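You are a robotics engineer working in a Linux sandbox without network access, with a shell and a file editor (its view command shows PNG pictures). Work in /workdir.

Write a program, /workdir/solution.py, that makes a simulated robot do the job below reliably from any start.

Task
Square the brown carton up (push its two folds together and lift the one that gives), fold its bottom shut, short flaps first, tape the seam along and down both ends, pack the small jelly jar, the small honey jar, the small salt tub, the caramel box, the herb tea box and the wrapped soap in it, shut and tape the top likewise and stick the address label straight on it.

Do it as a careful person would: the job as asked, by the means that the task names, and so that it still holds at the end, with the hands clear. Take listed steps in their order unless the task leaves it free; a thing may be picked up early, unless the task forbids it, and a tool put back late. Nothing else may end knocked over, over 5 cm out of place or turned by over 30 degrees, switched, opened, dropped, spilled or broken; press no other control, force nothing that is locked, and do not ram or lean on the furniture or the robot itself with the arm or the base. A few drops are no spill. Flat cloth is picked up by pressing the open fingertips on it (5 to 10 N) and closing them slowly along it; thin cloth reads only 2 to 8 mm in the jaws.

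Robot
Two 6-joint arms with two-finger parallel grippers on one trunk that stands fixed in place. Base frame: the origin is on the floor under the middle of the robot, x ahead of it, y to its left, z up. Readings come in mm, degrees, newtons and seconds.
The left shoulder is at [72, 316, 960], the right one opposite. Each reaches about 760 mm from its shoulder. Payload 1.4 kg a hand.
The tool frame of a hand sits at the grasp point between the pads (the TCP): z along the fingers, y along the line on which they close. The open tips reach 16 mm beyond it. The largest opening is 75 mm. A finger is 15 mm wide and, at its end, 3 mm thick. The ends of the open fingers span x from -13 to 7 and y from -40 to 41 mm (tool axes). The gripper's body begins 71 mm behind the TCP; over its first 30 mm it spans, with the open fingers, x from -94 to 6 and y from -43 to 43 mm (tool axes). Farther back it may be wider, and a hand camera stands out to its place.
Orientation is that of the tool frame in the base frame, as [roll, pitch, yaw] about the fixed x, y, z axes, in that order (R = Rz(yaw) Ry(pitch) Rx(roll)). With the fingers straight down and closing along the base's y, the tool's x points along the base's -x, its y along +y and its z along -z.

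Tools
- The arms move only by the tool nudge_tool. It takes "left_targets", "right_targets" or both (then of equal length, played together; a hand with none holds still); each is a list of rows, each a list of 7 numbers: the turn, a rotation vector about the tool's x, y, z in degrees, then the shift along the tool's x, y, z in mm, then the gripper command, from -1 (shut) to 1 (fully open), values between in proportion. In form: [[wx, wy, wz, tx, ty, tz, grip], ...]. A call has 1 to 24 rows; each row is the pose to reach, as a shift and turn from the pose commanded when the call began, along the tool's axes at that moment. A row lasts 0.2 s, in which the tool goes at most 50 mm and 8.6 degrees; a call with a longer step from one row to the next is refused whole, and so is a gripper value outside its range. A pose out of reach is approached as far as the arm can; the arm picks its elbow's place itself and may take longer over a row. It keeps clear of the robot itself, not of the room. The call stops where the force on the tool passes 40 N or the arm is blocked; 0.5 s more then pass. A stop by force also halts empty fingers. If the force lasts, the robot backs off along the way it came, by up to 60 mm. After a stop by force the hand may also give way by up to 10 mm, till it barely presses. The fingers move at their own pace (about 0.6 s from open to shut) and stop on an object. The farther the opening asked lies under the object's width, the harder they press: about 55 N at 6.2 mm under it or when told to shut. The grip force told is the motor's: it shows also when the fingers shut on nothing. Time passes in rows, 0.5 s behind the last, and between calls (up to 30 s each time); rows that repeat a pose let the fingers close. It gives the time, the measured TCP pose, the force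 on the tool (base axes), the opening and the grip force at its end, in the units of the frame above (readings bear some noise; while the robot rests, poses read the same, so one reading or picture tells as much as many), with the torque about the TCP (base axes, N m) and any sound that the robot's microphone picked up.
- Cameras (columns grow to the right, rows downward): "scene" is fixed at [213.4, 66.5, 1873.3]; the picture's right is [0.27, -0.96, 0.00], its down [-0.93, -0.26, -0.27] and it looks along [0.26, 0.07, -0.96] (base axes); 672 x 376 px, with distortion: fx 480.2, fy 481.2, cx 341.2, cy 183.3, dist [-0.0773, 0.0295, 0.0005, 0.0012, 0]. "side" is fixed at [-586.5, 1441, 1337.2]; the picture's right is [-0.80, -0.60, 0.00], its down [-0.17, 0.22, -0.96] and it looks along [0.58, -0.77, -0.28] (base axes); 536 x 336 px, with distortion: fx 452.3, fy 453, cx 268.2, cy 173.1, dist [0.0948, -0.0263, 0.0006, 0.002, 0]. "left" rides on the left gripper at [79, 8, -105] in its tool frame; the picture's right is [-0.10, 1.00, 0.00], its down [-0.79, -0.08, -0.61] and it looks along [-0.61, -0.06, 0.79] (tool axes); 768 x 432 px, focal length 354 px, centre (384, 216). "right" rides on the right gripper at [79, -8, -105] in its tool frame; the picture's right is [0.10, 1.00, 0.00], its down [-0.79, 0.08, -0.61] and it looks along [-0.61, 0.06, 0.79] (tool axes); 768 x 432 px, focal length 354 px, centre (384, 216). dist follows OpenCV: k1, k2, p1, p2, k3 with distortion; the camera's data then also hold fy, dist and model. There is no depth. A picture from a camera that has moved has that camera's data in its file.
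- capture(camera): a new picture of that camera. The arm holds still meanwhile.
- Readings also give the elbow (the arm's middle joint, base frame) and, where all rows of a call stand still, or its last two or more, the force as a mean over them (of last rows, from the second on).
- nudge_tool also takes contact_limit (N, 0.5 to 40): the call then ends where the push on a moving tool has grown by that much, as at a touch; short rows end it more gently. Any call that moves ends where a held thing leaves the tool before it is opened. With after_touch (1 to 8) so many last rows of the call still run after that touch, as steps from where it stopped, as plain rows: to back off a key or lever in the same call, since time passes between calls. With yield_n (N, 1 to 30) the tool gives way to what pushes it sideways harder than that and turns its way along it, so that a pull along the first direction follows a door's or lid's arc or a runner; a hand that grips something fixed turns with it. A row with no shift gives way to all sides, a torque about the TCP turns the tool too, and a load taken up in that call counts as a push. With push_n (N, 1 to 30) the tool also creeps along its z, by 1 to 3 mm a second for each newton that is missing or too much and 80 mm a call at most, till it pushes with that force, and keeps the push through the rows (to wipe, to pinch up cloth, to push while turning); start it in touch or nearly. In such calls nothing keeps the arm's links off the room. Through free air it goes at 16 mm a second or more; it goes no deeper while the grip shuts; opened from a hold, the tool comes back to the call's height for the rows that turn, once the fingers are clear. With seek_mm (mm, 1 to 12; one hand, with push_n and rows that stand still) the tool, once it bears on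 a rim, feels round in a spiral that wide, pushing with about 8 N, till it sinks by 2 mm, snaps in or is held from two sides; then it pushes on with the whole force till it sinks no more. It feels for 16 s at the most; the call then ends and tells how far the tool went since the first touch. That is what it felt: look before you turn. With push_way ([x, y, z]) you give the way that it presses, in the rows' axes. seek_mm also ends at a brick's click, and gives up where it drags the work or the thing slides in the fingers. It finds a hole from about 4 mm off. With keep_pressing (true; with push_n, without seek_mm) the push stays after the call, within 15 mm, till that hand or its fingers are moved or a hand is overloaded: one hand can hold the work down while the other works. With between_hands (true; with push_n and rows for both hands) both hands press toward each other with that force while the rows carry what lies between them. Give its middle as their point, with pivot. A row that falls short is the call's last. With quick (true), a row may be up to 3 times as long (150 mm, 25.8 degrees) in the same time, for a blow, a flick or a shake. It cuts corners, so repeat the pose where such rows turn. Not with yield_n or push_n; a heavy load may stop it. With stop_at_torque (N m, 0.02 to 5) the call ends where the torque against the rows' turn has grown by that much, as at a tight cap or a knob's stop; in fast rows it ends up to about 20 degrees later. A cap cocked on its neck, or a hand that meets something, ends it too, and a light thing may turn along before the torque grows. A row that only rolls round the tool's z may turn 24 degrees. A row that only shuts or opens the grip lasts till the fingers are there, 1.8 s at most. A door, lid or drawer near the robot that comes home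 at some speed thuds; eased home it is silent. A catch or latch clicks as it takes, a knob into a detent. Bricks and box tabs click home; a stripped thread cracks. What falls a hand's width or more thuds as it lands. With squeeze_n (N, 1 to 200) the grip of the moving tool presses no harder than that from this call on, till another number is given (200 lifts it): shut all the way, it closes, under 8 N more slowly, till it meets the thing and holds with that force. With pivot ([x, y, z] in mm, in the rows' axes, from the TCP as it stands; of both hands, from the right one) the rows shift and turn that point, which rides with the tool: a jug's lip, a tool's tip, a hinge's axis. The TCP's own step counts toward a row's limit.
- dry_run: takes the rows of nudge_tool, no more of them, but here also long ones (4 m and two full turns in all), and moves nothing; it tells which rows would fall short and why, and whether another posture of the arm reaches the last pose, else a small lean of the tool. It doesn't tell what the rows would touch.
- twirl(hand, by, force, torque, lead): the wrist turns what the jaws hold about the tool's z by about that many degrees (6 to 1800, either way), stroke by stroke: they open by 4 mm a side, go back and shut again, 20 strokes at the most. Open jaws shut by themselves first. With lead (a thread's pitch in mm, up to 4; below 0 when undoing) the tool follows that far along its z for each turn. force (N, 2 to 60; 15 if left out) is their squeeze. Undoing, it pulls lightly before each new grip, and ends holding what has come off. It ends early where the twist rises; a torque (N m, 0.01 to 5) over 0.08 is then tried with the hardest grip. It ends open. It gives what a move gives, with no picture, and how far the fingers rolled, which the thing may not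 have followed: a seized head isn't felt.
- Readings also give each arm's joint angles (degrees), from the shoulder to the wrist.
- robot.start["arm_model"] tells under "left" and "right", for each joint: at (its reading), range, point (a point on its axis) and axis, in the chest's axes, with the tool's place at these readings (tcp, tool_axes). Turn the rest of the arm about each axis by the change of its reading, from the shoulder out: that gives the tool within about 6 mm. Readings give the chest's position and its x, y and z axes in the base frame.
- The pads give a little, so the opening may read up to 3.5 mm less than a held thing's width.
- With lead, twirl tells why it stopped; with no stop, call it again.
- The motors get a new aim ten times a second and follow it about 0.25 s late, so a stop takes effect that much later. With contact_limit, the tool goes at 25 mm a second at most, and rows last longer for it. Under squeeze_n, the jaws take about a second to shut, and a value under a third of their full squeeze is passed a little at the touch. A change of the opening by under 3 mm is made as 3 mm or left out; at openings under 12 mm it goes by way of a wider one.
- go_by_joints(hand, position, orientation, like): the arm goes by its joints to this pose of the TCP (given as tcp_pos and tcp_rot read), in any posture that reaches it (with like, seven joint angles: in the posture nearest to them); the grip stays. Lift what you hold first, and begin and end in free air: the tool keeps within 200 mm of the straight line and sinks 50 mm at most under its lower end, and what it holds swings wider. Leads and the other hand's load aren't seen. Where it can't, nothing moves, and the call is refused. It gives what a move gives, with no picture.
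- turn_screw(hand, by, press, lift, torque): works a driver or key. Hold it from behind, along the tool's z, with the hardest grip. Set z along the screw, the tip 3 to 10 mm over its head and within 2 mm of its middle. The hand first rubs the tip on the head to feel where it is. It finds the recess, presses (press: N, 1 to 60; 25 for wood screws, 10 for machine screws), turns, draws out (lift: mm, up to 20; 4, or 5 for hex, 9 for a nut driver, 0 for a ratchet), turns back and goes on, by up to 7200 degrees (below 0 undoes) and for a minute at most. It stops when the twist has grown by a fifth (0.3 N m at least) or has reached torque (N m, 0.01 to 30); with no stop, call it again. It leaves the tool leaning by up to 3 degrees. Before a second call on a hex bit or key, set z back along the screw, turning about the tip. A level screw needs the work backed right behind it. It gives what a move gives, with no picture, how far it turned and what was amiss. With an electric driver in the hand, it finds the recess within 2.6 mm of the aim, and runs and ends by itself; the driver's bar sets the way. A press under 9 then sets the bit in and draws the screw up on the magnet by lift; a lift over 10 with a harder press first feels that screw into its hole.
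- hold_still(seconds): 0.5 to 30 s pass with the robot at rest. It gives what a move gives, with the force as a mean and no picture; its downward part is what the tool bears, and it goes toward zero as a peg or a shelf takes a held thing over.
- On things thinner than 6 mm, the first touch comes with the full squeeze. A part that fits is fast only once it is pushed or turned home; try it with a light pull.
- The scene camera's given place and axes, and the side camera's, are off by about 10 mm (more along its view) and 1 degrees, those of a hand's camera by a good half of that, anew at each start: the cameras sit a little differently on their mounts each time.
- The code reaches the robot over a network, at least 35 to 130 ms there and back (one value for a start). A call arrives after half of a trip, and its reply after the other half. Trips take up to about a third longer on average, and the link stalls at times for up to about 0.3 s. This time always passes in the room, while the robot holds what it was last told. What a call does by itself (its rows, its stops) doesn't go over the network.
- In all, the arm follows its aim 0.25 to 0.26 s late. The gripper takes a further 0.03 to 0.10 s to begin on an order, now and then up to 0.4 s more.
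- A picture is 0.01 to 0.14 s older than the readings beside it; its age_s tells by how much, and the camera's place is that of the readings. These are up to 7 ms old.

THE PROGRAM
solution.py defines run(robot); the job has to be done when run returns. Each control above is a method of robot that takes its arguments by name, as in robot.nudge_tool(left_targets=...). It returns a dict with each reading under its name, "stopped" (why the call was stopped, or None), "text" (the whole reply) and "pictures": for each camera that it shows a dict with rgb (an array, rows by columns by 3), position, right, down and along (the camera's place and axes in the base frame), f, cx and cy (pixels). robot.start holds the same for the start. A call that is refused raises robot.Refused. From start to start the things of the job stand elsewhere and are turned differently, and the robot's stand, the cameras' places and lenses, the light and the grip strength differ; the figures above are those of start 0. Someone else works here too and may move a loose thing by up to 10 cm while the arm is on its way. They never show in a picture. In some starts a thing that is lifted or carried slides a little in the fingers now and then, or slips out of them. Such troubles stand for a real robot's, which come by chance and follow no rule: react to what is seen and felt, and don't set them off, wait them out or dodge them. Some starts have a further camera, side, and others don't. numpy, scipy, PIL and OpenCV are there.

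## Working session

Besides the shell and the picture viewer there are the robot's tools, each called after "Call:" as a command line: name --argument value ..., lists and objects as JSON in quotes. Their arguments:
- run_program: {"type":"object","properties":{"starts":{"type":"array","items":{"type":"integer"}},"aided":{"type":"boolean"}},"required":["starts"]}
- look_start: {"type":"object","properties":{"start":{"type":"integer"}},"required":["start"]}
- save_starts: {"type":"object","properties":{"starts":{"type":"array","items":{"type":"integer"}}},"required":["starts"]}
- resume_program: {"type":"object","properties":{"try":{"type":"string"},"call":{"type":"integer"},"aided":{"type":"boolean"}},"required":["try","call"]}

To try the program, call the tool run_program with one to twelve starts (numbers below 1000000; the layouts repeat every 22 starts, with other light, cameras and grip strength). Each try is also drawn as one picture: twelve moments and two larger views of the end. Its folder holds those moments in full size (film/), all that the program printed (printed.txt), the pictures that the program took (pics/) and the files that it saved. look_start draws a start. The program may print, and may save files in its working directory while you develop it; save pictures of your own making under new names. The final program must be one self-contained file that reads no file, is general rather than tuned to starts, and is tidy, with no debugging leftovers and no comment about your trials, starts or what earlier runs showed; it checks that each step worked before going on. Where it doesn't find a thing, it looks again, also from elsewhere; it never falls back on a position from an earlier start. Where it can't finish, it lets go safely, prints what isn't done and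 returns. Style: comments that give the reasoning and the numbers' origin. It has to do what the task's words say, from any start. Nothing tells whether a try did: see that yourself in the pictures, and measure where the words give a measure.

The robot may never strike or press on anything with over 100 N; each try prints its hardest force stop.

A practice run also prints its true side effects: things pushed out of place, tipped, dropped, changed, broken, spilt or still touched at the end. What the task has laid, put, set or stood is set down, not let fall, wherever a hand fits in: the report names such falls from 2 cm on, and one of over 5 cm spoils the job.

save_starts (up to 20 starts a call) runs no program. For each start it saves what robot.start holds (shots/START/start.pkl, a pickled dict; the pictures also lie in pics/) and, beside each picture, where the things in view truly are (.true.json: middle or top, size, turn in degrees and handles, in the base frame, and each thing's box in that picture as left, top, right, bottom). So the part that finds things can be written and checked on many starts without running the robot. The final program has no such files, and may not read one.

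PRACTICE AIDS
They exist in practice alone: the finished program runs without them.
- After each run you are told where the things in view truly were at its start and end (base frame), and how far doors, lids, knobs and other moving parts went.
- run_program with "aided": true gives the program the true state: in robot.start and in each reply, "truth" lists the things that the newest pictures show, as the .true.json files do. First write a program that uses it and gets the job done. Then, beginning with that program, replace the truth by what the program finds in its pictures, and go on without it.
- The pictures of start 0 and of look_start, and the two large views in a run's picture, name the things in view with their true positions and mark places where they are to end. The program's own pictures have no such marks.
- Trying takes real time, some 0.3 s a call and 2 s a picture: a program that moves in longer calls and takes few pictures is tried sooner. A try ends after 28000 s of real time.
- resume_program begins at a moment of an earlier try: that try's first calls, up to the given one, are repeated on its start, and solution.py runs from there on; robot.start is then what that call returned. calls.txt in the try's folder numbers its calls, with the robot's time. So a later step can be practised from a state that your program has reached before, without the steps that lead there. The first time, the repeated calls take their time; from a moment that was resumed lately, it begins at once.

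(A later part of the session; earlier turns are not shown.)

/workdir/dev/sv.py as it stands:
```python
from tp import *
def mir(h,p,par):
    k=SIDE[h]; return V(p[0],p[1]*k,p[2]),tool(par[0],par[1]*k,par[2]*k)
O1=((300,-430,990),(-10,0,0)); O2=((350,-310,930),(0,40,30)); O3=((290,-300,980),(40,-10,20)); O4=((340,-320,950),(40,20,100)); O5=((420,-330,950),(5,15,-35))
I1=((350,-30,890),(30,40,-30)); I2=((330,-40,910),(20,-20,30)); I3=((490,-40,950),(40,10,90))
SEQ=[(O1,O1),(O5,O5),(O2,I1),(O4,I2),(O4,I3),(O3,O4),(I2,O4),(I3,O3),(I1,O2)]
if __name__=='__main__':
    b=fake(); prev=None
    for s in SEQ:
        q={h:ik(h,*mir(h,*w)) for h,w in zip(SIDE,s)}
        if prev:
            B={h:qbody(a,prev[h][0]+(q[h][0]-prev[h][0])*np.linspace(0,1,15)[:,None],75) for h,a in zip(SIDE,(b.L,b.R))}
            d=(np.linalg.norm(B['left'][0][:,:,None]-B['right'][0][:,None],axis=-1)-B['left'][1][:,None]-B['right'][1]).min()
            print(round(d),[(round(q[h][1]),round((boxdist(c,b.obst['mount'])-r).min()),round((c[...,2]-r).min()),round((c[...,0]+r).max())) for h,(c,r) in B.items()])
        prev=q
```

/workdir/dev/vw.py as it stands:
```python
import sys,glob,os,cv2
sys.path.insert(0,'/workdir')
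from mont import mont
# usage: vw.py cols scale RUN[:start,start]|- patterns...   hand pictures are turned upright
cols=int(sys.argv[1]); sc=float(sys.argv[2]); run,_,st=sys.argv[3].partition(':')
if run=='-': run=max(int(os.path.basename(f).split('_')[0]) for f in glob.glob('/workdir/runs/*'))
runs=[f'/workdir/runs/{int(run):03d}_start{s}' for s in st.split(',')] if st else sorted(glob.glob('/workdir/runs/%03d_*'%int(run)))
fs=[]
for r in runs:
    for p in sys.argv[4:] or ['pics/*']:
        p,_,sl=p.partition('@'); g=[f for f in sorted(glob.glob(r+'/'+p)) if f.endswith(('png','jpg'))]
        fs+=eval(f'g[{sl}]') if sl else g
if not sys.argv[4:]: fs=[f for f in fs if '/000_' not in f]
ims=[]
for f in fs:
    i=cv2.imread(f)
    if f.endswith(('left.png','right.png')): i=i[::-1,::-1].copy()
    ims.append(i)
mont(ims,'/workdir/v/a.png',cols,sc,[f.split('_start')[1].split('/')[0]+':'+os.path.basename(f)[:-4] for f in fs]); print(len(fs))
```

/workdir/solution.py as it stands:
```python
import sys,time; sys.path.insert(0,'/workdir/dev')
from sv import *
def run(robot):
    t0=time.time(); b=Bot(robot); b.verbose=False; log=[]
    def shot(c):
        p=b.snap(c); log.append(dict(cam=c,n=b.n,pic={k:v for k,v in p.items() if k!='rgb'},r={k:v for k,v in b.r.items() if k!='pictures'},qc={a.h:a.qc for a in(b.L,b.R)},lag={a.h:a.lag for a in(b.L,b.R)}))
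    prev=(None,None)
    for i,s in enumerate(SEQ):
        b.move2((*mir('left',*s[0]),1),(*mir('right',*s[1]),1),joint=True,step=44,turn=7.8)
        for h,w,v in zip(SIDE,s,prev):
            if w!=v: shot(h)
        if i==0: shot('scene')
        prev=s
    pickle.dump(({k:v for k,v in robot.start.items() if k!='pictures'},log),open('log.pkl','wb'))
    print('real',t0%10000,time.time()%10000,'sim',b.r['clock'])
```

```bash
cd /workdir; cat dev/flaps.py dev/opt.py dev/path.py dev/tp.py; cat runs/047_start17/solution.py
```

```text
from job import *
ETIP=V(-10,0,16); EDGE=unit(V(-90,0,-50)-ETIP); KEYS=('a+','a-','n+','n-')
TAU={'a':.27,'n':.4}
def plough_geo(B,k,t,R,al=0,s=25):
    """R[...,3,3] -> fingertip position, force on the flap"""
    e,H,_=B.side(k); w=B.n if k[0]=='a' else B.a
    m=R@EDGE; ph=np.arctan2(-m@e,m[...,2]); t=np.radians(t); f=np.maximum(ph,t)[...,None]
    u=Z*np.cos(t)-e*np.sin(t); tip=H+76*u+2*(e*np.cos(t)+Z*np.sin(t))+np.asarray(al)[...,None]*w
    p=tip-s*(Z*np.cos(f)-e*np.sin(f)); r=np.where(f>t,.076*np.cos(f-t),(76-s)/1000)
    return p,-(e*np.cos(f)+Z*np.sin(f))*TAU[k[0]]/r
def describe(R): return f'tilt {np.degrees(np.arccos(-R[2,2])):.0f} az {np.degrees(np.arctan2(R[1,2],R[0,2])):.0f} cam {np.degrees(np.arctan2(R[1,0],R[0,0])):.0f}'
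def other(b,a):
    o=b.R if a is b.L else b.L
    return body(o.h,*o.aim,(o.grip+1)*37.5)[:2] if hasattr(o,'aim') else None
def plan_plough(b,a,B,k,top,rest,als=(0,),want=56,oc=True):
    e=B.side(k)[0]; m=ALL@EDGE; ph=np.degrees(np.arctan2(-m@e,m[:,2])); pr=np.hypot(m@e,m[:,2])
    ok=(abs(ph-want)<14)&(pr>.75); C=np.repeat(ALL[ok],len(als),0); al=np.tile(als,ok.sum()); ph=np.repeat(ph[ok],len(als)); pr=np.repeat(pr[ok],len(als))
    t0=rest[KEYS.index(k)]; ts=(t0,t0,(t0+top)/2,top)
    P=np.stack([plough_geo(B,k,t,C,al)[0]-C@ETIP+Z*30*(i==0) for i,t in enumerate(ts)],1)
    cl,mg,who,_=score(b,a,P,np.repeat(C[:,None],4,1),[0]*4,[B.boxes(angs((k,),None,rest))]*4,other(b,a) if oc else None)
    v=cl+np.minimum(mg,12)-100*(mg<3)-.5*abs(ph-want)+30*pr-.05*abs(al); i=v.argmax()
    print(f'  plough {a.h[0]} {k} {describe(C[i])} al {al[i]} ph {ph[i]:.0f} pr {pr[i]:.2f} clear {cl[i]:.0f} {who[i]} marg {mg[i]:.0f}')
    return C[i],al[i]
def astride(B,kl,end,th,be,sg):
    e=B.side(kl)[0]; i=-B.side(end)[0]
    return frame((e*sind(th)-Z*cosd(th))*cosd(be)+i*sind(be),y=sg*(e*cosd(th)+Z*sind(th)))
def plan_twist(b,a,o,B,kl,end,T1=55,d=40):
    far='a+' if end=='a-' else 'a-'; e=B.side(kl)[0]; oe,H,_=B.side(end)
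    C=[(be,sg) for be in range(-20,60,10) for sg in(1,-1)]; P=[];Rs=[]
    for be,sg in C:
        R0=astride(B,kl,end,10,be,sg); R1=astride(B,kl,end,T1,be,sg); p0=H-oe*d+e*55; p1=H-oe*d+e*70
        P.append([p0+Z*85-R0@V(-3,-sg*21,16),p0-R0@V(-3,-sg*21,16),p1-R1@V(-3,-sg*4,16)]); Rs.append([R0,R0,R1])
    bx=[B.boxes(angs((kl,),None,(92,92,0,0)))]*3
    S=score(b,a,np.array(P),np.array(Rs),[40,40,4],bx)
    als=(0,-20,-40); C2=np.repeat(ALL,3,0); al=np.tile(als,len(ALL))
    P2=(B.on(far,92,50,2)+al[:,None]*e-C2@TIP)
    m=vik(o.h,P2,C2)[1]>3; C2=C2[m]; al=al[m]; P2=P2[m]
    S2=score(b,o,np.repeat(P2[:,None],3,1),np.repeat(C2[:,None],3,1),[0]*3,[B.boxes(angs((kl,),t,(None,92,0,0))) for t in(0,0,T1)])
    i,j=pair(S,S2,0,10*-C2[:,2,2],top=60); print('   twist',a.h,kl,C[i],describe(C2[j]),al[j]); return C[i],C2[j],al[j]
def plough(b,a,B,k,top,rest,als=(0,),want=56,log=(),pre=None):
    T,al=pre or plan_plough(b,a,B,k,top,rest,als,want); t0=rest[KEYS.index(k)]
    p=plough_geo(B,k,t0,T,al)[0]
    b.play({a:a.plan([(p+Z*35,T,-1,0*X)],pt=ETIP,joint=True)},tag='')
    ts=[t0]+[t for t in log if t0<t<top]+[top]
    for i,(u,v) in enumerate(zip(ts,ts[1:])):
        way=[(p+Z*5,)] if i==0 else []
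        for t in np.linspace(u,v,int((v-u)/12)+2)[1:]:
            q,f=plough_geo(B,k,t,T,al); way.append((q,None,None,f*min(1,.5+(t-t0)/60)))
        b.play({a:a.plan(way,pt=ETIP,step=20)},tag=f'plough {v}'); st(b)
    return T,al
def lift(b,a,B,k,T,al,t1=45):
    p=plough_geo(B,k,t1,T,al)[0]
    b.play({a:a.plan([(p+Z*10,None,None,0*X),(p+Z*60,)],pt=ETIP,step=25)},tag='')
def twist(b,a,B,kl,end,be,sg,T1=55,d=40):
    e=B.side(kl)[0]; oe,H,_=B.side(end); R0=astride(B,kl,end,10,be,sg); p0=H-oe*d+e*55; p1=H-oe*d+e*70
    pt=V(-3,-sg*21,16)
    b.move(a,p0+Z*110,R0,40/37.5-1,joint=True,pt=pt,tag='')
    b.play({a:a.plan([(p0+Z*45,),(p0,None,None,-Z*4)],pt=pt,step=20)},tag='astride'); st(b); b.snap(a.h)
    for U in((.17,.33,.5),(.67,.83,1)):
        pl=[]
        for u in U:
            gap=40*(1-u); pl+=a.plan([(p0+(p1-p0)*min(1,1.3*u),astride(B,kl,end,10+(T1-10)*u,be,sg),gap/37.5-1,-Z*4)],pt=V(-3,-sg*(max(gap,4)/2+1.5),16),n=1)
        b.play({a:pl},tag='twist'); st(b)
def G(gap): return gap/37.5-1
def face(B,k,t,r,al=0,tau=None):
    return B.on(k,t,r,2,al),normal(B,k,t)*(tau or TAU[k[0]])/(r/1000)
def where(a,B,k,pt):
    e,H,_=B.side(k); v=a.p+a.R@pt-H; return V(-v@e,v[2],np.degrees(np.arctan2(-v@e,v[2])),np.hypot(v@e,v[2])).round()
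def shorts(b,B,top=100):
    L,R=b.L,b.R; hz=V(1,1,0)
    T,al=plan_plough(b,L,B,'a+',top,(0,0,0,0),(-20,0),50)
    P=lambda t:plough_geo(B,'a+',t,T,al)
    b.play({L:L.plan([(P(0)[0]+Z*35,T,-1,0*X)],pt=ETIP,joint=True)+L.plan([(P(0)[0]+Z*5,T,-1)],pt=ETIP,n=1)},tag='')
    for t in(15,30):
        p,f=P(t); b.play({L:L.plan([(p,None,None,f)],pt=ETIP,n=3),R:R.plan([(None,None,None,-f*hz*.6)],n=3)},tag=''); print('  L',where(L,B,'a+',ETIP),L.felt(ETIP),R.felt()); st(b)
    sg=np.sign(R.aim[1][:,1]@-B.a); pad=V(-3,sg*15,16); p0=R.aim[0]+R.aim[1]@V(-3,sg*2,16); ar=(p0-B.C)@B.n; r=p0[2]-B.side('a-')[1][2]; print('  pad r',r,ar,describe(R.aim[1]))
    b.play({R:R.plan([(p0,None,G(30))],pt=pad,n=3)},tag='')
    for ts in(((10,30),(20,30),(30,30)),((40,40),(50,50),(60,60)),((72,72),(84,84),(top,top))):
        b.play({R:R.plan([(face(B,'a-',u,52,ar)[0],None,None,face(B,'a-',u,52)[1]*min(1,.5+u/60)) for u,_ in ts],pt=pad,n=1),
                L:L.plan([(P(v)[0],None,None,P(v)[1]) for _,v in ts],pt=ETIP,n=1)},tag='')
        print('  L',where(L,B,'a+',ETIP),L.felt(ETIP),'R',where(R,B,'a-',pad),R.felt(pad)); st(b)
    b.save('short')
    b.play({R:R.plan([(face(B,'a-',45,55,ar)[0],None,None,0*X),(face(B,'a-',45,55,ar)[0]+Z*70,)],pt=pad,step=25),L:L.plan([(P(45)[0],None,None,0*X),(P(45)[0]+Z*70,)],pt=ETIP,step=25)},tag=''); st(b)
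    b.save('shortup')
def fake():
    class F: pass
    b=F(); b.obst={'mount':(V(42,0,872),V(140,430,38),np.eye(3))}
    for h in SIDE: a=F(); a.h=h; a.off=0; setattr(b,h[0].upper(),a)
    return b
if __name__=='__main__':
    b=fake()
    for C,A in((V(428,0,847),33),(V(430,0,847),15),(V(490,0,847),30),(V(490,-60,847),15),(V(490,0,777),30)):
        print(C,A); B=Box(C,A)
        plan_plough(b,b.R,B,'a-',115,(0,0,0,0),(-30,0,30))
        plan_plough(b,b.L,B,'a+',95,(0,60,0,0),(-40,-20,0))
        for kl in('n+','n-'): plan_twist(b,b.R,b.L,B,kl,'a-')
        plan_plough(b,b.L,B,'n+',92,(90,90,25,0),(-50,0,50),62)
        plan_plough(b,b.R,B,'n-',92,(90,90,90,0),(-50,0,50),62)
from core import *
def vik(h,p,R):
    s=SIDE[h]; W=p-R@TOOL; w=W-BASE[h]; A=np.arctan2(w[...,1],w[...,0]); O=0*A
    u=np.stack([np.cos(A),np.sin(A),O],-1); n=np.stack([-np.sin(A),np.cos(A),O],-1); z=R[...,2]
    e=np.arctan2(z[...,2],(z*u).sum(-1)); e=np.where(e>np.pi/2,e-2*np.pi,e)
    dd=np.cos(e)[...,None]*u+np.sin(e)[...,None]*Z; x5=np.cross(n,dd)
    a5=np.arctan2(-(n*z).sum(-1),(dd*z).sum(-1)); a6=np.arctan2(-(x5*R[...,1]).sum(-1),(x5*R[...,0]).sum(-1))
    r=(w*u).sum(-1)-L0-L3*np.cos(e); hh=w[...,2]-L3*np.sin(e); D=np.hypot(r,hh)
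    b=np.arccos(np.clip((D*D-L1*L1-L2*L2)/(2*L1*L2),-1,1)); e1=np.arctan2(hh,r)+np.arctan2(L2*np.sin(b),L1+L2*np.cos(b))
    q=np.degrees(np.stack([s*A,np.pi/2-e1,b,e1-b-e,s*a5,s*a6],-1))+V(0,0,BEND,-BEND,90,0); q[...,3]=wrap(q[...,3])
    m=np.minimum(np.minimum(q-QLO,QHI-q).min(-1),np.degrees(b)-20-np.maximum(0,D-L1-L2))
    S=BASE[h]+L0*u; E=S+L1*(np.cos(e1)[...,None]*u+np.sin(e1)[...,None]*Z); P=W-L3*dd
    return q,m,(S,E,P,W,x5)
def hand_spheres(h,gap):
    g=gap/2; o=[]
    for k in (1,-1):
        o+=[(-3,k*(g+2),10,5),(-5,k*(g+4),-3,8),(-8,k*(g+7),-20,12),(-25,k*(g+8),-35,13),(-8,k*(g+12),-47,15),(-42,k*(g+12),-54,15),(-76,k*(g+12),-56,15),(-14,k*25,-72,20),(-74,k*25,-72,20)]
    o+=[(-44,0,-100,32),(-44,0,-135,32),(-44,0,-166,34),(82,-8*SIDE[h],-108,20),(10,0,-135,8),(45,0,-128,8)]
    return np.array(o,float)
def body(h,p,R,gap):
    q,m,(S,E,P,W,x5)=vik(h,p,R); o=hand_spheres(h,gap)
    c=[W-70*x5,(W+P)/2-30*x5]+[P+(E-P)*t for t in (0,.2,.4,.6,.8,1)]+[E+(S-E)*t for t in (.2,.4,.6)]
    return np.concatenate([p[...,None,:]+np.einsum('...ij,kj->...ki',R,o[:,:3]),np.stack(c,-2)],-2),np.r_[o[:,3],40,38,38,36,36,36,42,52,42,36,36],q,m
SOFT=np.isin(NAMES,('tip','f1','f2'))
def cands(tilts=(0,10,20,30,40,50,60),daz=22.5,dspin=15):
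    o=[]
    for t in tilts:
        for A in (np.arange(0,360,daz) if t else [0]):
            T=rot(V(sind(A),-cosd(A),0),t)
            o+=[T@rot(Z,s)@frame(-Z,x=-X) for s in np.arange(0,360,dspin)]
    return np.array(o)
ALL=cands()
def best(b,a,pts,boxes=None,pt=V(-3,0,16),gap=0,C=None,prefer=None,cap=20,wp=.15,other=True,show=True):
    """one orientation for all pts; boxes: list per point of boxes that only the finger ends may touch"""
    C=ALL if C is None else C; keep=np.arange(len(C)); clear=np.full(len(C),float(cap)); marg=np.full(len(C),99.); who=np.full(len(C),'',object)
    o=b.R if a is b.L else b.L
    oc=body(o.h,*o.aim,(o.grip+1)*37.5)[:2] if other is True else other
    for i,p in enumerate(pts):
        R=C[keep]; P=p-R@pt; q,m,_=vik(a.h,P,R); q=q-a.off
        m=np.minimum(m,np.minimum(q-QLO,QHI-q).min(-1)); marg[keep]=np.minimum(marg[keep],m)
        ok=m>min(3,m.max()-1); keep=keep[ok]; c,r,_,_=body(a.h,P[ok],R[ok],gap)
        D={k:boxdist(c,v)-r for k,v in b.obst.items()}; D['table']=np.where(SOFT,99,c[...,2]-r-720)
        for j,v in enumerate(boxes[i] if boxes else []): D[j]=np.where(SOFT,99,boxdist(c,v)-r)
        if oc: D['arm']=(np.linalg.norm(c[:,:,None]-oc[0],axis=-1)-oc[1]).min(-1)-r
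        for k,d in D.items():
            w=d.min(-1)<clear[keep]; clear[keep[w]]=d.min(-1)[w]; who[keep[w]]=[f'{i}/{k}/{NAMES[j]}' for j in d.argmin(-1)[w]]
    sc=clear[keep]+np.minimum(marg[keep],15)
    if prefer is not None:
        dev=np.degrees(np.arccos(np.clip(C[keep][...,2]@prefer if prefer.ndim==1 else (np.einsum('nij,ij->n',C[keep],prefer)-1)/2,-1,1))); sc=sc-wp*dev
    k=keep[sc.argmax()]; R=C[k]
    if show: print(f'  best {a.h[0]} tilt {np.degrees(np.arccos(-R[2,2])):.0f} az {np.degrees(np.arctan2(R[1,2],R[0,2])):.0f} cam {np.degrees(np.arctan2(R[1,0],R[0,0])):.0f} clear {clear[k]:.0f} {who[k]} marg {marg[k]:.0f}')
    return R
class Box:
    """standing carton: C = middle of the walls, a = long axis; flaps up"""
    def __init__(s,C,az): s.C=np.asarray(C,float); s.az=az; s.a=V(cosd(az),sind(az),0); s.n=np.cross(Z,s.a)
    def side(s,k):  # 'a+','a-','n+','n-' -> outward, hinge middle, half length
        e=(s.a if k[0]=='a' else s.n)*(1 if k[1]=='+' else -1)
        return (e,s.C+110*e+47*Z,71) if k[0]=='a' else (e,s.C+75*e+50.5*Z,106)
    def on(s,k,t,r=60,o=3,along=0):
        e,H,_=s.side(k); return H+r*(Z*cosd(t)-e*sind(t))+o*(e*cosd(t)+Z*sind(t))+along*(s.n if k[0]=='a' else s.a)
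    def flap(s,k,t):
        e,H,w=s.side(k); u=Z*cosd(t)-e*sind(t); return (H+38*u,V(38,w,2),np.c_[u,np.cross(Z,e),np.cross(u,np.cross(Z,e))])
    def wall(s,k):
        e,H,w=s.side(k); return (V(H[0],H[1],(H[2]+720)/2),V((H[2]-720)/2,w+4,2),np.c_[Z,np.cross(Z,e),-e])
    def boxes(s,ang):
        return [s.flap(k,t) for k,t in zip(('a+','a-','n+','n-'),ang) if t is not None]+[s.wall(k) for k in ('a+','a-','n+','n-')]
if __name__=='__main__':
    import time
    R=ALL[::37]; p=V(400,-100,850)+0*R[:,0]
    q,m,_=vik('right',p,R); print(max(abs(ik('right',p[i],R[i])[0]-q[i]).max() for i in range(len(R))))
    i=20; print(abs(spheres('right',q[i],0)[0]-body('right',p,R,0)[0][i]).max())
def score(b,a,P,R,gaps,boxes,other=None,cap=20):
    """P[N,K,3] TCP, R[N,K,3,3] -> clear, margin, who, spheres"""
    N,K=P.shape[:2]; clear=np.full(N,float(cap)); marg=np.full(N,99.); who=np.full(N,'',object); S=[]
    for i in range(K):
        c,r,q,m=body(a.h,P[:,i],R[:,i],gaps[i]); q=q-a.off; S.append(c)
        marg=np.minimum(marg,np.minimum(m,np.minimum(q-QLO,QHI-q).min(-1)))
        D={k:boxdist(c,v)-r for k,v in b.obst.items()}; D['table']=np.where(SOFT,99,c[...,2]-r-720)
        for j,v in enumerate(boxes[i]): D[j]=np.where(SOFT,99,boxdist(c,v)-r)
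        if other: D['arm']=(np.linalg.norm(c[:,:,None]-other[0],axis=-1)-other[1]).min(-1)-r
        for k,d in D.items():
            w=d.min(-1)<clear; clear[w]=d.min(-1)[w]; who[w]=[f'{i}/{k}/{NAMES[j]}' for j in d.argmin(-1)[w]]
    return clear,marg,who,(np.stack(S,1),r)
def pair(sl,sr,bl=0,br=0,top=25):
    """best pair of candidates for both arms"""
    v=[s[0]+np.minimum(s[1],12)-100*(s[1]<3)+x for s,x in((sl,bl),(sr,br))]; I,J=[np.argsort(-x)[:top] for x in v]; o=[]
    for i in I:
        d=(np.linalg.norm(sl[3][0][i][None,:,:,None]-sr[3][0][J][:,:,None],axis=-1)-sl[3][1][:,None]-sr[3][1]).min((1,2,3))
        o+=[(v[0][i]+v[1][j]+2*min(x,25),i,j,x) for j,x in zip(J,d)]
    _,i,j,d=max(o); print(f'  pair arms {d:.0f}',[(round(s[0][k]),round(s[1][k]),s[2][k]) for s,k in((sl,i),(sr,j))]); return i,j
from fl4 import *
def vfk(h,q):
    s=SIDE[h]; q=np.radians(q); A=s*q[...,0]; O=0*A
    u=np.stack([np.cos(A),np.sin(A),O],-1); n=np.stack([-np.sin(A),np.cos(A),O],-1)
    d=lambda e:np.cos(e)[...,None]*u+np.sin(e)[...,None]*Z
    e1=np.pi/2-q[...,1]; S=BASE[h]+L0*u; E=S+L1*d(e1); P=E+L2*d(e1-q[...,2]+np.radians(BEND)); dd=d(e1-q[...,2]-q[...,3]); W=P+L3*dd
    x5=np.cross(n,dd); a5=(s*(q[...,4]-np.pi/2))[...,None]; a6=(s*q[...,5])[...,None]
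    y5=n*np.cos(a5)+dd*np.sin(a5); z=dd*np.cos(a5)-n*np.sin(a5)
    R=np.stack([x5*np.cos(a6)+y5*np.sin(a6),y5*np.cos(a6)-x5*np.sin(a6),z],-1)
    return W+R@TOOL,R,(S,E,P,W,x5)
def qbody(a,q,gap):
    p,R,(S,E,P,W,x5)=vfk(a.h,q); o=hand_spheres(a.h,gap); held=getattr(a,'held',None)
    if held is not None: o=np.r_[o,held]
    c=[W-70*x5,(W+P)/2-30*x5]+[P+(E-P)*t for t in (0,.2,.4,.6,.8,1)]+[E+(S-E)*t for t in (.2,.4,.6)]
    return np.concatenate([p[...,None,:]+np.einsum('...ij,kj->...ki',R,o[:,:3]),np.stack(c,-2)],-2),np.r_[o[:,3],40,38,38,36,36,36,42,52,42,36,36]
def clearance(b,a,q,gap,boxes,oc):
    c,r=qbody(a,q,gap); d=c[...,2]-720
    for v in list(b.obst.values())+list(boxes): d=np.minimum(d,boxdist(c,v))
    if oc is not None: d=np.minimum(d,(np.linalg.norm(c[...,None,:]-oc[0],axis=-1)-oc[1]).min(-1)-10)
    return (d-r).min(-1)
def backs(a,q):
    p,R=fk(a.h,q); J=np.radians(jac(a.h,q,0*X))*1000; Aw=axes(a.h,q)[0]*1.2; M=np.c_[J,Aw]; out=[q]
    u=unit((p-BASE[a.h])*V(1,1,0)); w=np.cross(Z,u)*-SIDE[a.h]
    for d in(Z*50,Z*100,Z*170,-R[:,2]*50,-R[:,2]*100,Z*90-u*70,Z*150-u*120,Z*110+w*110):
        x=q.copy()
        for i in range(4):
            p1,R1=fk(a.h,x); M=np.c_[np.radians(jac(a.h,x,0*X))*1000,axes(a.h,x)[0]*1.2]
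            x=np.clip(x+np.linalg.solve(M@M.T+.5*np.eye(6),M@np.r_[p+d-p1,rotvec(R@R1.T)*1.2]),QLO+5,QHI-5); x[2]=max(x[2],40)
        out.append(x)
    return np.array(out)
def route(b,a,p,R,g=None,boxes=(),pt=0*X,oc=True,want=30,show=True):
    g=a.grip if g is None else g; p=p-R@pt; q0=ik(a.h,*a.aim)[0]; q1,m=ik(a.h,p,R); gap=(max(g,a.grip)+1)*37.5
    if m<0: print('  LIMIT',a.h,round(m),q1); assert m>-8
    o=b.R if a is b.L else b.L
    if oc is True: oc=qbody(o,ik(o.h,*o.aim)[0],(o.grip+1)*37.5)
    def seg(qa,qb,n):
        Q=qa[...,None,:]+(qb-qa)[...,None,:]*np.linspace(0,1,n)[:,None]; P,Rr,_=vfk(a.h,Q)
        dR=np.degrees(np.arccos(np.clip((np.einsum('...ij,...ij',Rr[...,1:,:,:],Rr[...,:-1,:,:])-1)/2,-1,1)))
        rows=np.maximum(np.linalg.norm(np.diff(P,axis=-2),axis=-1)/44,dR/7.8).sum(-1)
        cl=clearance(b,a,Q,gap,boxes,oc); return rows*(1+(np.maximum(0,want-cl)**2).mean(-1)/60)+.3*(rows>0.01),rows,cl[...,1:-1].min(-1)
    A,Bq=backs(a,q0),backs(a,q1); s0,s1,s2=seg(q0+0*A,A,4),seg(A[:,None],Bq[None],10),seg(Bq,q1+0*Bq,4)
    cost=s0[0][:,None]+s1[0]+s2[0]; i,j=np.unravel_index(cost.argmin(),cost.shape)
    if show: print(f'  route {a.h[0]} via {i},{j} rows {s0[1][i]+s1[1][i,j]+s2[1][j]:.0f} clear {s1[2][i,j]:.0f}')
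    way=[(*fk(a.h,q),g,0*X) for q in ([A[i]] if i else [])+([Bq[j]] if j else [])]+[(p,R,g,0*X)]
    return a.plan(way,step=44,turn=7.8,joint=True)
def goto(b,a,p,R,g=None,boxes=(),pt=0*X,tag='',**kw): return b.play({a:route(b,a,p,R,g,boxes,pt,**kw)},tag=tag)
from path import *
def gun_spheres():
    o=[(u,0,0,15) for u in(-50,-25,0,25,50)]+[(133+30*cosd(t),25+30*sind(t),0,28) for t in range(0,360,60)]+[(235,-33,w,14) for w in(-16,16)]+[(195,-15,0,26),(90,-20,-24,18),(140,-28,-24,14)]
    o=np.array(o,float); return np.c_[(o[:,:3]-GRIP)@toolR(GAM),o[:,3]]
def top_of(B): return B.C[2]+52.5
def gun_at(B,s,h,al):
    """roller centre s along the seam, h over the top"""
    return V(B.C[0],B.C[1],top_of(B)+h)+B.a*s,gunR(-B.a,al)@toolR(GAM)
def gun_q(B,s,h,al):
    p,R=gun_at(B,s,h,al); return ik('right',p-R@RPT,R)
def hold_cands(B,als=(-85,-65)):
    o=[]
    for al in als:
        for ps in(-45,-25,0,25,45):
            y=rot(Z,ps)@B.n; w=np.cross(y,Z)
            o+=[(al,ps,t,s,frame(-Z*cosd(t)+w*sind(t),y=s*y)) for t in(0,15,30,45) for s in(1,-1)]
    return o
if 0:
    b=fake(); b.R.held=gun_spheres()
    for C,Az in((V(425,8,846),34),(V(450,0,846),20),(V(480,0,846),20),(V(480,-50,846),10),(V(450,0,775),25)):
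        B=Box(C,Az); print(C,Az)
        for s,h in((126,-50),(120,10),(40,12),(-40,12),(-120,10),(-126,-50)):
            out=[]
            for al in range(0,121,15):
                q,m=gun_q(B,s,h,al); c,r=qbody(b.R,q,24); cl=(boxdist(c,b.obst['mount'])-r).min()
                out.append(f'{al}:{m:4.0f}/{cl:<4.0f}' if m>0 and cl>0 else ' '*(len(str(al))+10))
            print(f'{s:5d} {h:4d}',*out)
        H=hold_cands(B); res=[]
        for al,ps,t,s,R in H:
            q,m=ik('left',V(C[0],C[1],top_of(B))+B.a*al-R@TIP,R)
            if m<5: continue
            c,r=qbody(b.L,q,45); ds=[]
            for w in((126,-50,100),(120,10,95),(70,12,90),(30,12,90)):
                c2,r2=qbody(b.R,gun_q(B,*w)[0],24); ds.append((np.linalg.norm(c[:,None]-c2,axis=-1)-r[:,None]-r2).min())
            res.append((min(ds[:3]).round(),ds[3].round(),al,ps,t,s,round(m),(boxdist(c,b.obst['mount'])-r).min().round()))
        print([tuple(map(int,x)) for x in sorted(res)[::-1][:6]])
def take_gun(b,hp,yaw):
    a=b.R; G_=rot(Z,yaw); R=G_@toolR(GAM); p=hp+G_@GRIP; b.obst.pop('gun',None)
    goto(b,a,p+Z*90,R,1); b.play({a:a.plan([(p+Z*30,)])+a.plan([(p,)],step=12)},tag='')
    b.move(a,g=-1,n=4); a.load=(4.3,toolR(GAM).T@(V(105,10,0)-GRIP)); a.held=gun_spheres(); b.move(a,p+Z*130,step=25)
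import sys; sys.path.insert(0,'/workdir/dev')
from tp import *
def run(robot):
    b=start(robot,'046_start17','left'); L,R=b.L,b.R
    B=Box(V(425,8,846),34); top=93
    b.move(R,R.aim[0]-R.aim[1][:,2]*70,tag='')
    T,al,ph=choose(b,R,B,'n-',(28,28,60,top),(-70,-50,-30),(90,90,92,28),other(b,R)); P=lambda t:push_pt(B,'n-',t,ph,al)
    goto(b,R,P(28)[0]+Z*35-B.n*8,T,-1,B.boxes((90,90,92,28)),pt=TIP)
    for ts in((28,40,50,60),(72,84,top)):
        b.play({R:R.plan([(P(t)[0],None,None,P(t)[1]*min(1,(t-20)/30)) for t in ts],pt=TIP,n=1)},tag='')
        print('  ',where(R,B,'n-',TIP),R.felt(TIP)); st(b)
    lift(b,L,R); st(b); B=box(b); b.save('longup')
    from lib import look_near
    y=rot(Z,-35)@B.n; w=np.cross(y,Z); T=frame(-Z*cosd(40)+w*sind(40),y=y); p=V(B.C[0],B.C[1],top_of(B))-B.a*70
    goto(b,R,*look_near('right',V(450,-330,1000),V(620,-300,740),5),1,B.boxes((90,90,51,51))); b.snap('right'); print(truth(b,'red tape gun'))
    goto(b,L,p+Z*70,T,1,B.boxes((90,90,51,51)),pt=TIP)
    for S in(((40,75,2),(28,72,7),(18,65,10)),((10,55,13),(3,48,16),(0,42,19))):
        b.play({L:L.plan([(p+Z*h,None,G(g),-Z*f) for h,g,f in S],pt=TIP,n=2)}); st(b)
    b.save('hold'); b.snap('left')
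```

```bash
cd /workdir; cat dev/lib.py dev/ex.py; for r in 049 051 053 054; do echo "#### $r"; cat runs/${r}_start*/solution.py; done
```

```text
import numpy as np, time
from kin import *
class Bot:
    def __init__(s,robot):
        s.robot=robot; s.r=robot.start; s.verbose=True
        s.grip={h:(1.0 if s.r[h+'_finger_gap']>70 else (-1.0 if s.r[h+'_gripper_force']>5 else s.r[h+'_finger_gap']/37.5-1)) for h in SIDE}
        s.n=0
    def pose(s,h): return np.array(s.r[h+'_tcp_pos'],float),Rot.from_euler('xyz',s.r[h+'_tcp_rot'],degrees=True).as_matrix()
    def q(s,h): return np.delete(np.array(s.r[h+'_joint angles'],float),2)
    def force(s,h): return np.array(s.r[h+'_wrist_force'])
    def gap(s,h): return s.r[h+'_finger_gap']
    def show(s,tag,hs=SIDE):
        for h in hs:
            print(f"#{s.n} {tag} t={s.r['clock']:.0f} {h[0]} p{s.pose(h)[0]} r{np.array(s.r[h+'_tcp_rot'])} F{s.force(h)} gap {s.gap(h)} gf {s.r[h+'_gripper_force']}",s.r['stopped'] or '',s.r.get('sound',''))
    def call(s,name,**kw):
        r=getattr(s.robot,name)(**kw); s.n+=1
        if 'left_tcp_pos' in r: s.r=r
        return r
    def snap(s,c):
        r=s.call('capture',camera=c); return r['pictures'][c]
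    def play(s,paths,**kw):
        """paths: {hand:[(p,R,grip),...]} equal length; relative to the measured pose at the start"""
        n=len(next(iter(paths.values()))); ref={h:s.pose(h) for h in paths}
        for i in range(0,n,24):
            a={}
            for h,P in paths.items():
                p0,R0=ref[h]
                a[h+'_targets']=[[*map(float,np.degrees(Rot.from_matrix(R0.T@R).as_rotvec())),*map(float,R0.T@(p-p0)),float(g)] for p,R,g in P[i:i+24]]
                ref[h]=P[i:i+24][-1][:2]; s.grip[h]=P[i:i+24][-1][2]
            r=s.call('nudge_tool',**a,**kw)
            if r['stopped']: break
        return r
    def line(s,h,way,step=40,turn=7.5,n=None):
        p0,R0=s.pose(h); g0=s.grip[h]; out=[]
        for w in way:
            p=p0 if w[0] is None else np.asarray(w[0],float); R=R0 if len(w)<2 or w[1] is None else w[1]; g=g0 if len(w)<3 else w[2]
            rv=Rot.from_matrix(R0.T@R).as_rotvec()
            k=n or max(1,int(np.ceil(max(np.linalg.norm(p-p0)/step,np.degrees(np.linalg.norm(rv))/turn))))
            out+=[(p0+(p-p0)*i/k,R0@Rot.from_rotvec(rv*i/k).as_matrix(),g) for i in range(1,k+1)]
            p0,R0,g0=p,R,g
        return out
    def jpath(s,h,p,R,g=None):
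        q0=ik(h,*s.pose(h))[0]; q1,m=ik(h,np.asarray(p,float),R)
        if m<0: print('UNREACH',h,p,q1,m)
        g=s.grip[h] if g is None else g
        for k in range(1,80):
            P=[fk(h,q0+(q1-q0)*i/k) for i in range(k+1)]
            if all(np.linalg.norm(a[0]-b[0])<45 and np.degrees(Rot.from_matrix(a[1].T@b[1]).magnitude())<8 for a,b in zip(P,P[1:])): break
        return [(a,b,g) for a,b in P[1:]]
    def both(s,paths,**kw):
        n=max(map(len,paths.values()))
        return s.play({h:P+[P[-1]]*(n-len(P)) for h,P in paths.items()},**kw)
    def move(s,h,p=None,R=None,g=None,step=40,turn=7.5,tag='move',**kw):
        P=s.line(h,[(p,R,s.grip[h] if g is None else g)],step,turn)
        m=min(ik(h,a,b)[1] for a,b,_ in P)
        if m<0: print('LIMIT',h,m,ik(h,*P[-1][:2])[0])
        r=s.play({h:P},**kw)
        if s.verbose: s.show(tag,[h])
        return r
    def jmove(s,h,p,R,g=None,tag='jmove'):
        r=s.play({h:s.jpath(h,p,R,g)})
        if s.verbose: s.show(tag,[h])
        return r
    def move2(s,L,Rr,step=40,turn=7.5,tag='move2',**kw):
        n=max(len(s.line('left',[L],step,turn)),len(s.line('right',[Rr],step,turn)))
        r=s.play({'left':s.line('left',[L],n=n),'right':s.line('right',[Rr],n=n)},**kw)
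        if s.verbose: s.show(tag)
        return r
CAM={'left':(V(79,8,-105),unit([-0.61,-0.06,0.79])),'right':(V(79,-8,-105),unit([-0.61,0.06,0.79]))}
def look_pose(h,eye,at,lift=10):
    """camera at eye sees `at` (lift deg above picture centre, away from fingers)"""
    eye=np.asarray(eye,float); d=unit(np.asarray(at,float)-eye)
    hor=d*V(1,1,0)
    if np.linalg.norm(hor)<0.2: hor=(eye-BASE[h])*V(1,1,0)
    y=unit(np.cross(Z,hor))
    z=rot(y,37.6-lift)@d
    R=frame(z,y=y)
    return eye-R@CAM[h][0],R
def look_near(h,eye,at,lift=15):
    eye=np.asarray(eye,float)
    for k in range(60):
        p,R=look_pose(h,eye,at,lift)
        if ik(h,p,R)[1]>6: return p,R
        eye=eye+unit((BASE[h]-eye)*V(1,1,0))*8
    raise Exception('no look')
def toolR(gam): return np.c_[V(-cosd(gam),0,-sind(gam)),Y,V(sind(gam),0,-cosd(gam))]
def gunR(D,al):
    u=-D*cosd(al)-Z*sind(al); v=-D*sind(al)+Z*cosd(al); return np.c_[u,v,np.cross(u,v)]
ROLLER=V(235,-33,0)
def hold(b,h,g,n=4,**kw):
    p,R=b.pose(h); r=b.play({h:[(p,R,g)]*n},**kw)
    if b.verbose: b.show('grip',[h])
    return r
def tr(b,*keys):
    for t in b.r.get('truth',[]):
        if any(k in t['name'] for k in keys):
            n=t['name'].replace('brown carton','c').replace(' flap','').replace('bottom','B').replace('top','T')
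            print('  ',n,t['now'] if 'now' in t else (t.get('centre',t.get('top')),t.get('yaw'),t.get('tilt')),end=';')
    print()
def settle(b,h,p,R,n=2,tol=3):
    v=b.verbose; b.verbose=False
    for i in range(n):
        if np.linalg.norm(b.pose(h)[0]-p)<tol: break
        b.move(h,p,R)
    b.verbose=v
    if v: b.show('settled',[h])
from core import *
def start(robot,run=None,ck=None,cal='start0'):
    b=Bot(robot)
    if run: b.restore(run,ck)
    else:
        C=pickle.load(open(f'/workdir/dev/cal_{cal}.pkl','rb'))
        for a in (b.L,b.R): x=C[a.h]; a.off=x[:6]; a.cam=x[6:12]; a.flex=x[12:]; a.sync()
    return b
def settle(b,a,n=2,tol=2.5,tag='settle'):
    for i in range(n):
        if np.linalg.norm(a.p-a.aim[0])<tol: break
        a.trim=a.trim+a.motor(*a.aim)[0]-a.q(); b.move(a,tag='')
    b.show(a,tag)
def look(b,a,eye,at,lift=20,g=-1):
    b.move(a,*look_near(a.h,eye,at,lift),g,joint=True,tag=''); b.snap(a.h)
GAM=30; GRIP=V(45,0,-12); RPT=toolR(GAM).T@(ROLLER-GRIP)
def pick_gun(b):
    a=b.R; G=rot(Z,45); R=G@toolR(GAM); p=V(545,-319,749)+G@GRIP
    b.move(a,p+Z*120,R,1,joint=True); b.move(a,p+Z*40); b.move(a,p,step=10); settle(b,a); a.trim*=0
    b.move(a,g=-1,n=5); a.load=(4.3,toolR(GAM).T@(V(105,10,0)-GRIP)); b.move(a,p+Z*180,step=20)
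def lean(az,deg,y):
    """tool pointing down, leaning its tips toward azimuth az by deg; closing axis near y"""
    return frame(V(cosd(az)*sind(deg),sind(az)*sind(deg),-cosd(deg)),y=y)
RD=frame(-Z,x=-X)
def tool(fwd=0,side=0,spin=0,yaw=0):
    """down; spin about own axis (ccw from above), tips toward +y by side, tips forward by fwd, all in a frame yawed by yaw"""
    return rot(Z,yaw)@rot(Y,-fwd)@rot(X,side)@rot(Z,spin)@RD
def truth(b,name):
    for t in b.r.get('truth',[]):
        if t['name']==name: b.mem[name]=t
    return b.mem.get(name)
def st(b,cam='scene'):
    b.snap(cam); T={t['name']:t for t in b.r['truth']}; o=''
    for k in ('brown carton','brown carton inside'):
        if k in T: t=T[k]; o+=f" {k[6:7]}{k[13:15]} {[int(v) for v in t.get('centre',t.get('top'))]} yaw {t.get('yaw')} tilt {t.get('tilt')};"
    for k,t in sorted(T.items(),key=lambda kt:kt[0].split()[::-1]):
        if 'now' in t: o+=' '+''.join(w[0] for w in k.split()[2:4])+f"={t['now']:.0f}"
    print('    ',o)
TIP=V(-3,0,16); PAD=V(-3,-37.5,13)
def pickplace(b,a,p,q,R=None):
    R=tool(0,0,0,0) if R is None else R
    b.move(a,p+Z*90,R,1,joint=True,tag=''); b.move(a,p,step=20,tag=''); b.move(a,g=-1,n=4,tag=''); b.move(a,p+Z*110,tag='')
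    b.move(a,q+Z*110,joint=True,tag=''); b.move(a,q,step=20,tag=''); b.move(a,g=1,n=4,tag=''); b.move(a,q+Z*110,tag='')
def both(b,pl,pr,fl,fr,n=3,tag=None,Rl=None,Rr=None,ptl=TIP,ptr=TIP):
    b.play({b.L:b.L.plan([(pl,Rl,None,fl)],pt=ptl,n=n),b.R:b.R.plan([(pr,Rr,None,fr)],pt=ptr,n=n)},tag=tag)
#### 049
import sys; sys.path.insert(0,'/workdir/dev')
from tp import *
def run(robot):
    b=start(robot,'048_start17','over'); L,R=b.L,b.R
    B=Box(V(425,6,846),33); o=-B.n*20
    def go(s,h,al,f,step=12,tag=None):
        p,T=gun_at(B,s,h,al); b.move(R,p+o,T,f=f,pt=RPT,step=step,tag=tag)
    go(105,12,52,0*X); b.move(R,f=-Z*16,pt=RPT,n=3); b.snap('left')
    go(75,12,52,-Z*16-B.a*3); st(b)
    b.move(L,L.aim[0]-L.aim[1][:,2]*25+Z*10,f=0*X,tag=''); st(b)
    goto(b,L,*look_near('left',V(370,230,985),V(425,6,890),18),-1,B.boxes((90,90,90,90))); b.snap('left'); b.save('free')
    for s in(20,-40,-100):
        go(s,12,48,-Z*16-B.a*3); b.snap('left'); st(b); tr(b,'gun')
    b.save('end')
#### 051
import sys; sys.path.insert(0,'/workdir/dev')
from tp import *
def run(robot):
    b=start(robot,'049_start17','free'); L,R=b.L,b.R
    B=Box(V(425,6,846),33); o=-B.n*20
    def go(s,h,al,f,step=12,tag=None):
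        p,T=gun_at(B,s,h,al); b.move(R,p+o,T,f=f,pt=RPT,step=step,tag=tag)
    def see(): b.snap('left'); tr(b,'gun','inside')
    go(75,25,48,0*X); see()
    go(40,18,48,0*X); see()
    go(10,12,48,-Z*1); see()
    go(-20,12,48,-Z*2.5); see()
    go(-50,12,48,-Z*4); see()
    go(-80,12,48,-Z*6); see()
    go(-105,12,46,-Z*8); see()
    p=V(425,6,898)+B.a*60+B.n*15
    T=best(b,L,[p+Z*30,p],[B.boxes((90,90,90,90))]*2,prefer=-Z,wp=.5)
    goto(b,L,p+Z*30,T,-1,B.boxes((90,90,90,90)),pt=TIP); b.move(L,p,f=-Z*10,pt=TIP,n=3,tag=''); b.move(L,f=-Z*25,pt=TIP,n=2); b.save('back')
    go(-120,10,45,-Z*6+B.a*2,6); go(-128,0,42,-Z*3+B.a*4,6); st(b)
    go(-128,-25,40,B.a*5,6); st(b)
    go(-128,-55,40,B.a*5,6); st(b); b.snap('side'); b.save('wall')
    for al in(50,60,70): go(-128,-55,al,B.a*5); st(b)
    goto(b,L,*look_near('left',V(215,110,985),V(333,-55,870),18),-1,B.boxes((90,90,90,90))); see()
#### 053
import sys; sys.path.insert(0,'/workdir/dev')
from tp import *
def run(robot):
    b=start(robot,'051_start17','back'); L,R=b.L,b.R
    B=Box(V(425,6,846),33); o=-B.n*12
    def go(s,h,al,f,step=12,tag=None):
        p,T=gun_at(B,s,h,al); b.move(R,p+o,T,f=f,pt=RPT,step=step,tag=''); print('   ',s,h,al,'roller',((R.p+R.R@RPT-B.C)@np.c_[B.a,B.n,Z]-Z*52).round(),R.felt(RPT)@np.c_[B.a,B.n,Z])
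    def see(): b.snap('right'); tr(b,'gun','inside')
    see(); go(-130,14,42,-Z*3); see(); go(-150,-5,40,0*X); go(-150,-20,34,0*X); see()
    go(-135,-20,34,B.a*4); see(); go(-130,-20,34,B.a*7); go(-130,-20,34,B.a*9); see()
    go(-130,-40,34,B.a*9,6); go(-130,-60,34,B.a*9,6); see(); b.save('wall')
    go(-130,-20,28,B.a*9,6); see()
    go(-130,-60,34,B.a*9,6); go(-130,-60,54,B.a*4); go(-160,-50,45,0*X); see()
#### 054
import sys; sys.path.insert(0,'/workdir/dev')
from tp import *
def run(robot):
    b=start(robot,'053_start17','wall'); L,R=b.L,b.R
    B=Box(V(425,6,846),33); o=-B.n*12
    def go(s,h,al,f,step=12,tag=None):
        p,T=gun_at(B,s,h,al); b.move(R,p+o,T,f=f,pt=RPT,step=step,tag=''); print('   ',s,h,al,'roller',((R.p+R.R@RPT-B.C)@np.c_[B.a,B.n,Z]-Z*52).round(),R.felt(RPT)@np.c_[B.a,B.n,Z])
    go(-130,-60,54,B.a*4); go(-150,-50,45,0*X); go(-145,0,42,0*X,25); go(-110,35,35,0*X,25); go(-40,35,20,0*X,25); go(-10,30,11,0*X,25)
    go(-10,12,11,-Z*3); go(-10,12,11,-Z*5); go(-20,12,11,-Z*7); go(-45,12,13,-Z*9); go(-45,40,30,0*X)
    p,T=gun_at(B,100,60,45); 
    b.move(L,L.aim[0]+Z*40,f=0*X,tag=''); park(b,L)
    b.move(R,p,T,pt=RPT); 
    goto(b,L,*look_near('left',V(215,50,960),V(333,-55,860),18),-1,B.boxes((90,90,90,90))); b.snap('left'); st(b)
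```

```bash
cd /workdir; python3 dev/vw.py 4 .62 55:14 ; cat mont.py; nproc; free -g
```

```text
17
import sys,cv2,numpy as np
def mont(files,out,cols=3,scale=1.0,labels=None):
    ims=[cv2.imread(f) if isinstance(f,str) else f for f in files]
    h=max(i.shape[0] for i in ims); w=max(i.shape[1] for i in ims)
    rows=(len(ims)+cols-1)//cols
    M=np.zeros((rows*h,cols*w,3),np.uint8)
    for k,i in enumerate(ims):
        i=i.copy()
        t=labels[k] if labels else (files[k][-32:] if isinstance(files[k],str) else str(k))
        cv2.putText(i,t,(4,14),0,0.5,(0,0,0),3);cv2.putText(i,t,(4,14),0,0.5,(0,255,255),1)
        M[k//cols*h:k//cols*h+i.shape[0],k%cols*w:k%cols*w+i.shape[1]]=i
    if scale!=1: M=cv2.resize(M,None,fx=scale,fy=scale,interpolation=cv2.INTER_AREA if scale<1 else cv2.INTER_CUBIC)
    cv2.imwrite(out,M)
if __name__=='__main__':
    mont(sys.argv[4:],sys.argv[1],int(sys.argv[2]),float(sys.argv[3]))
2
               total        used        free      shared  buff/cache   available
Mem:               3           0           3           0           0           3
Swap:              0           0           0
```

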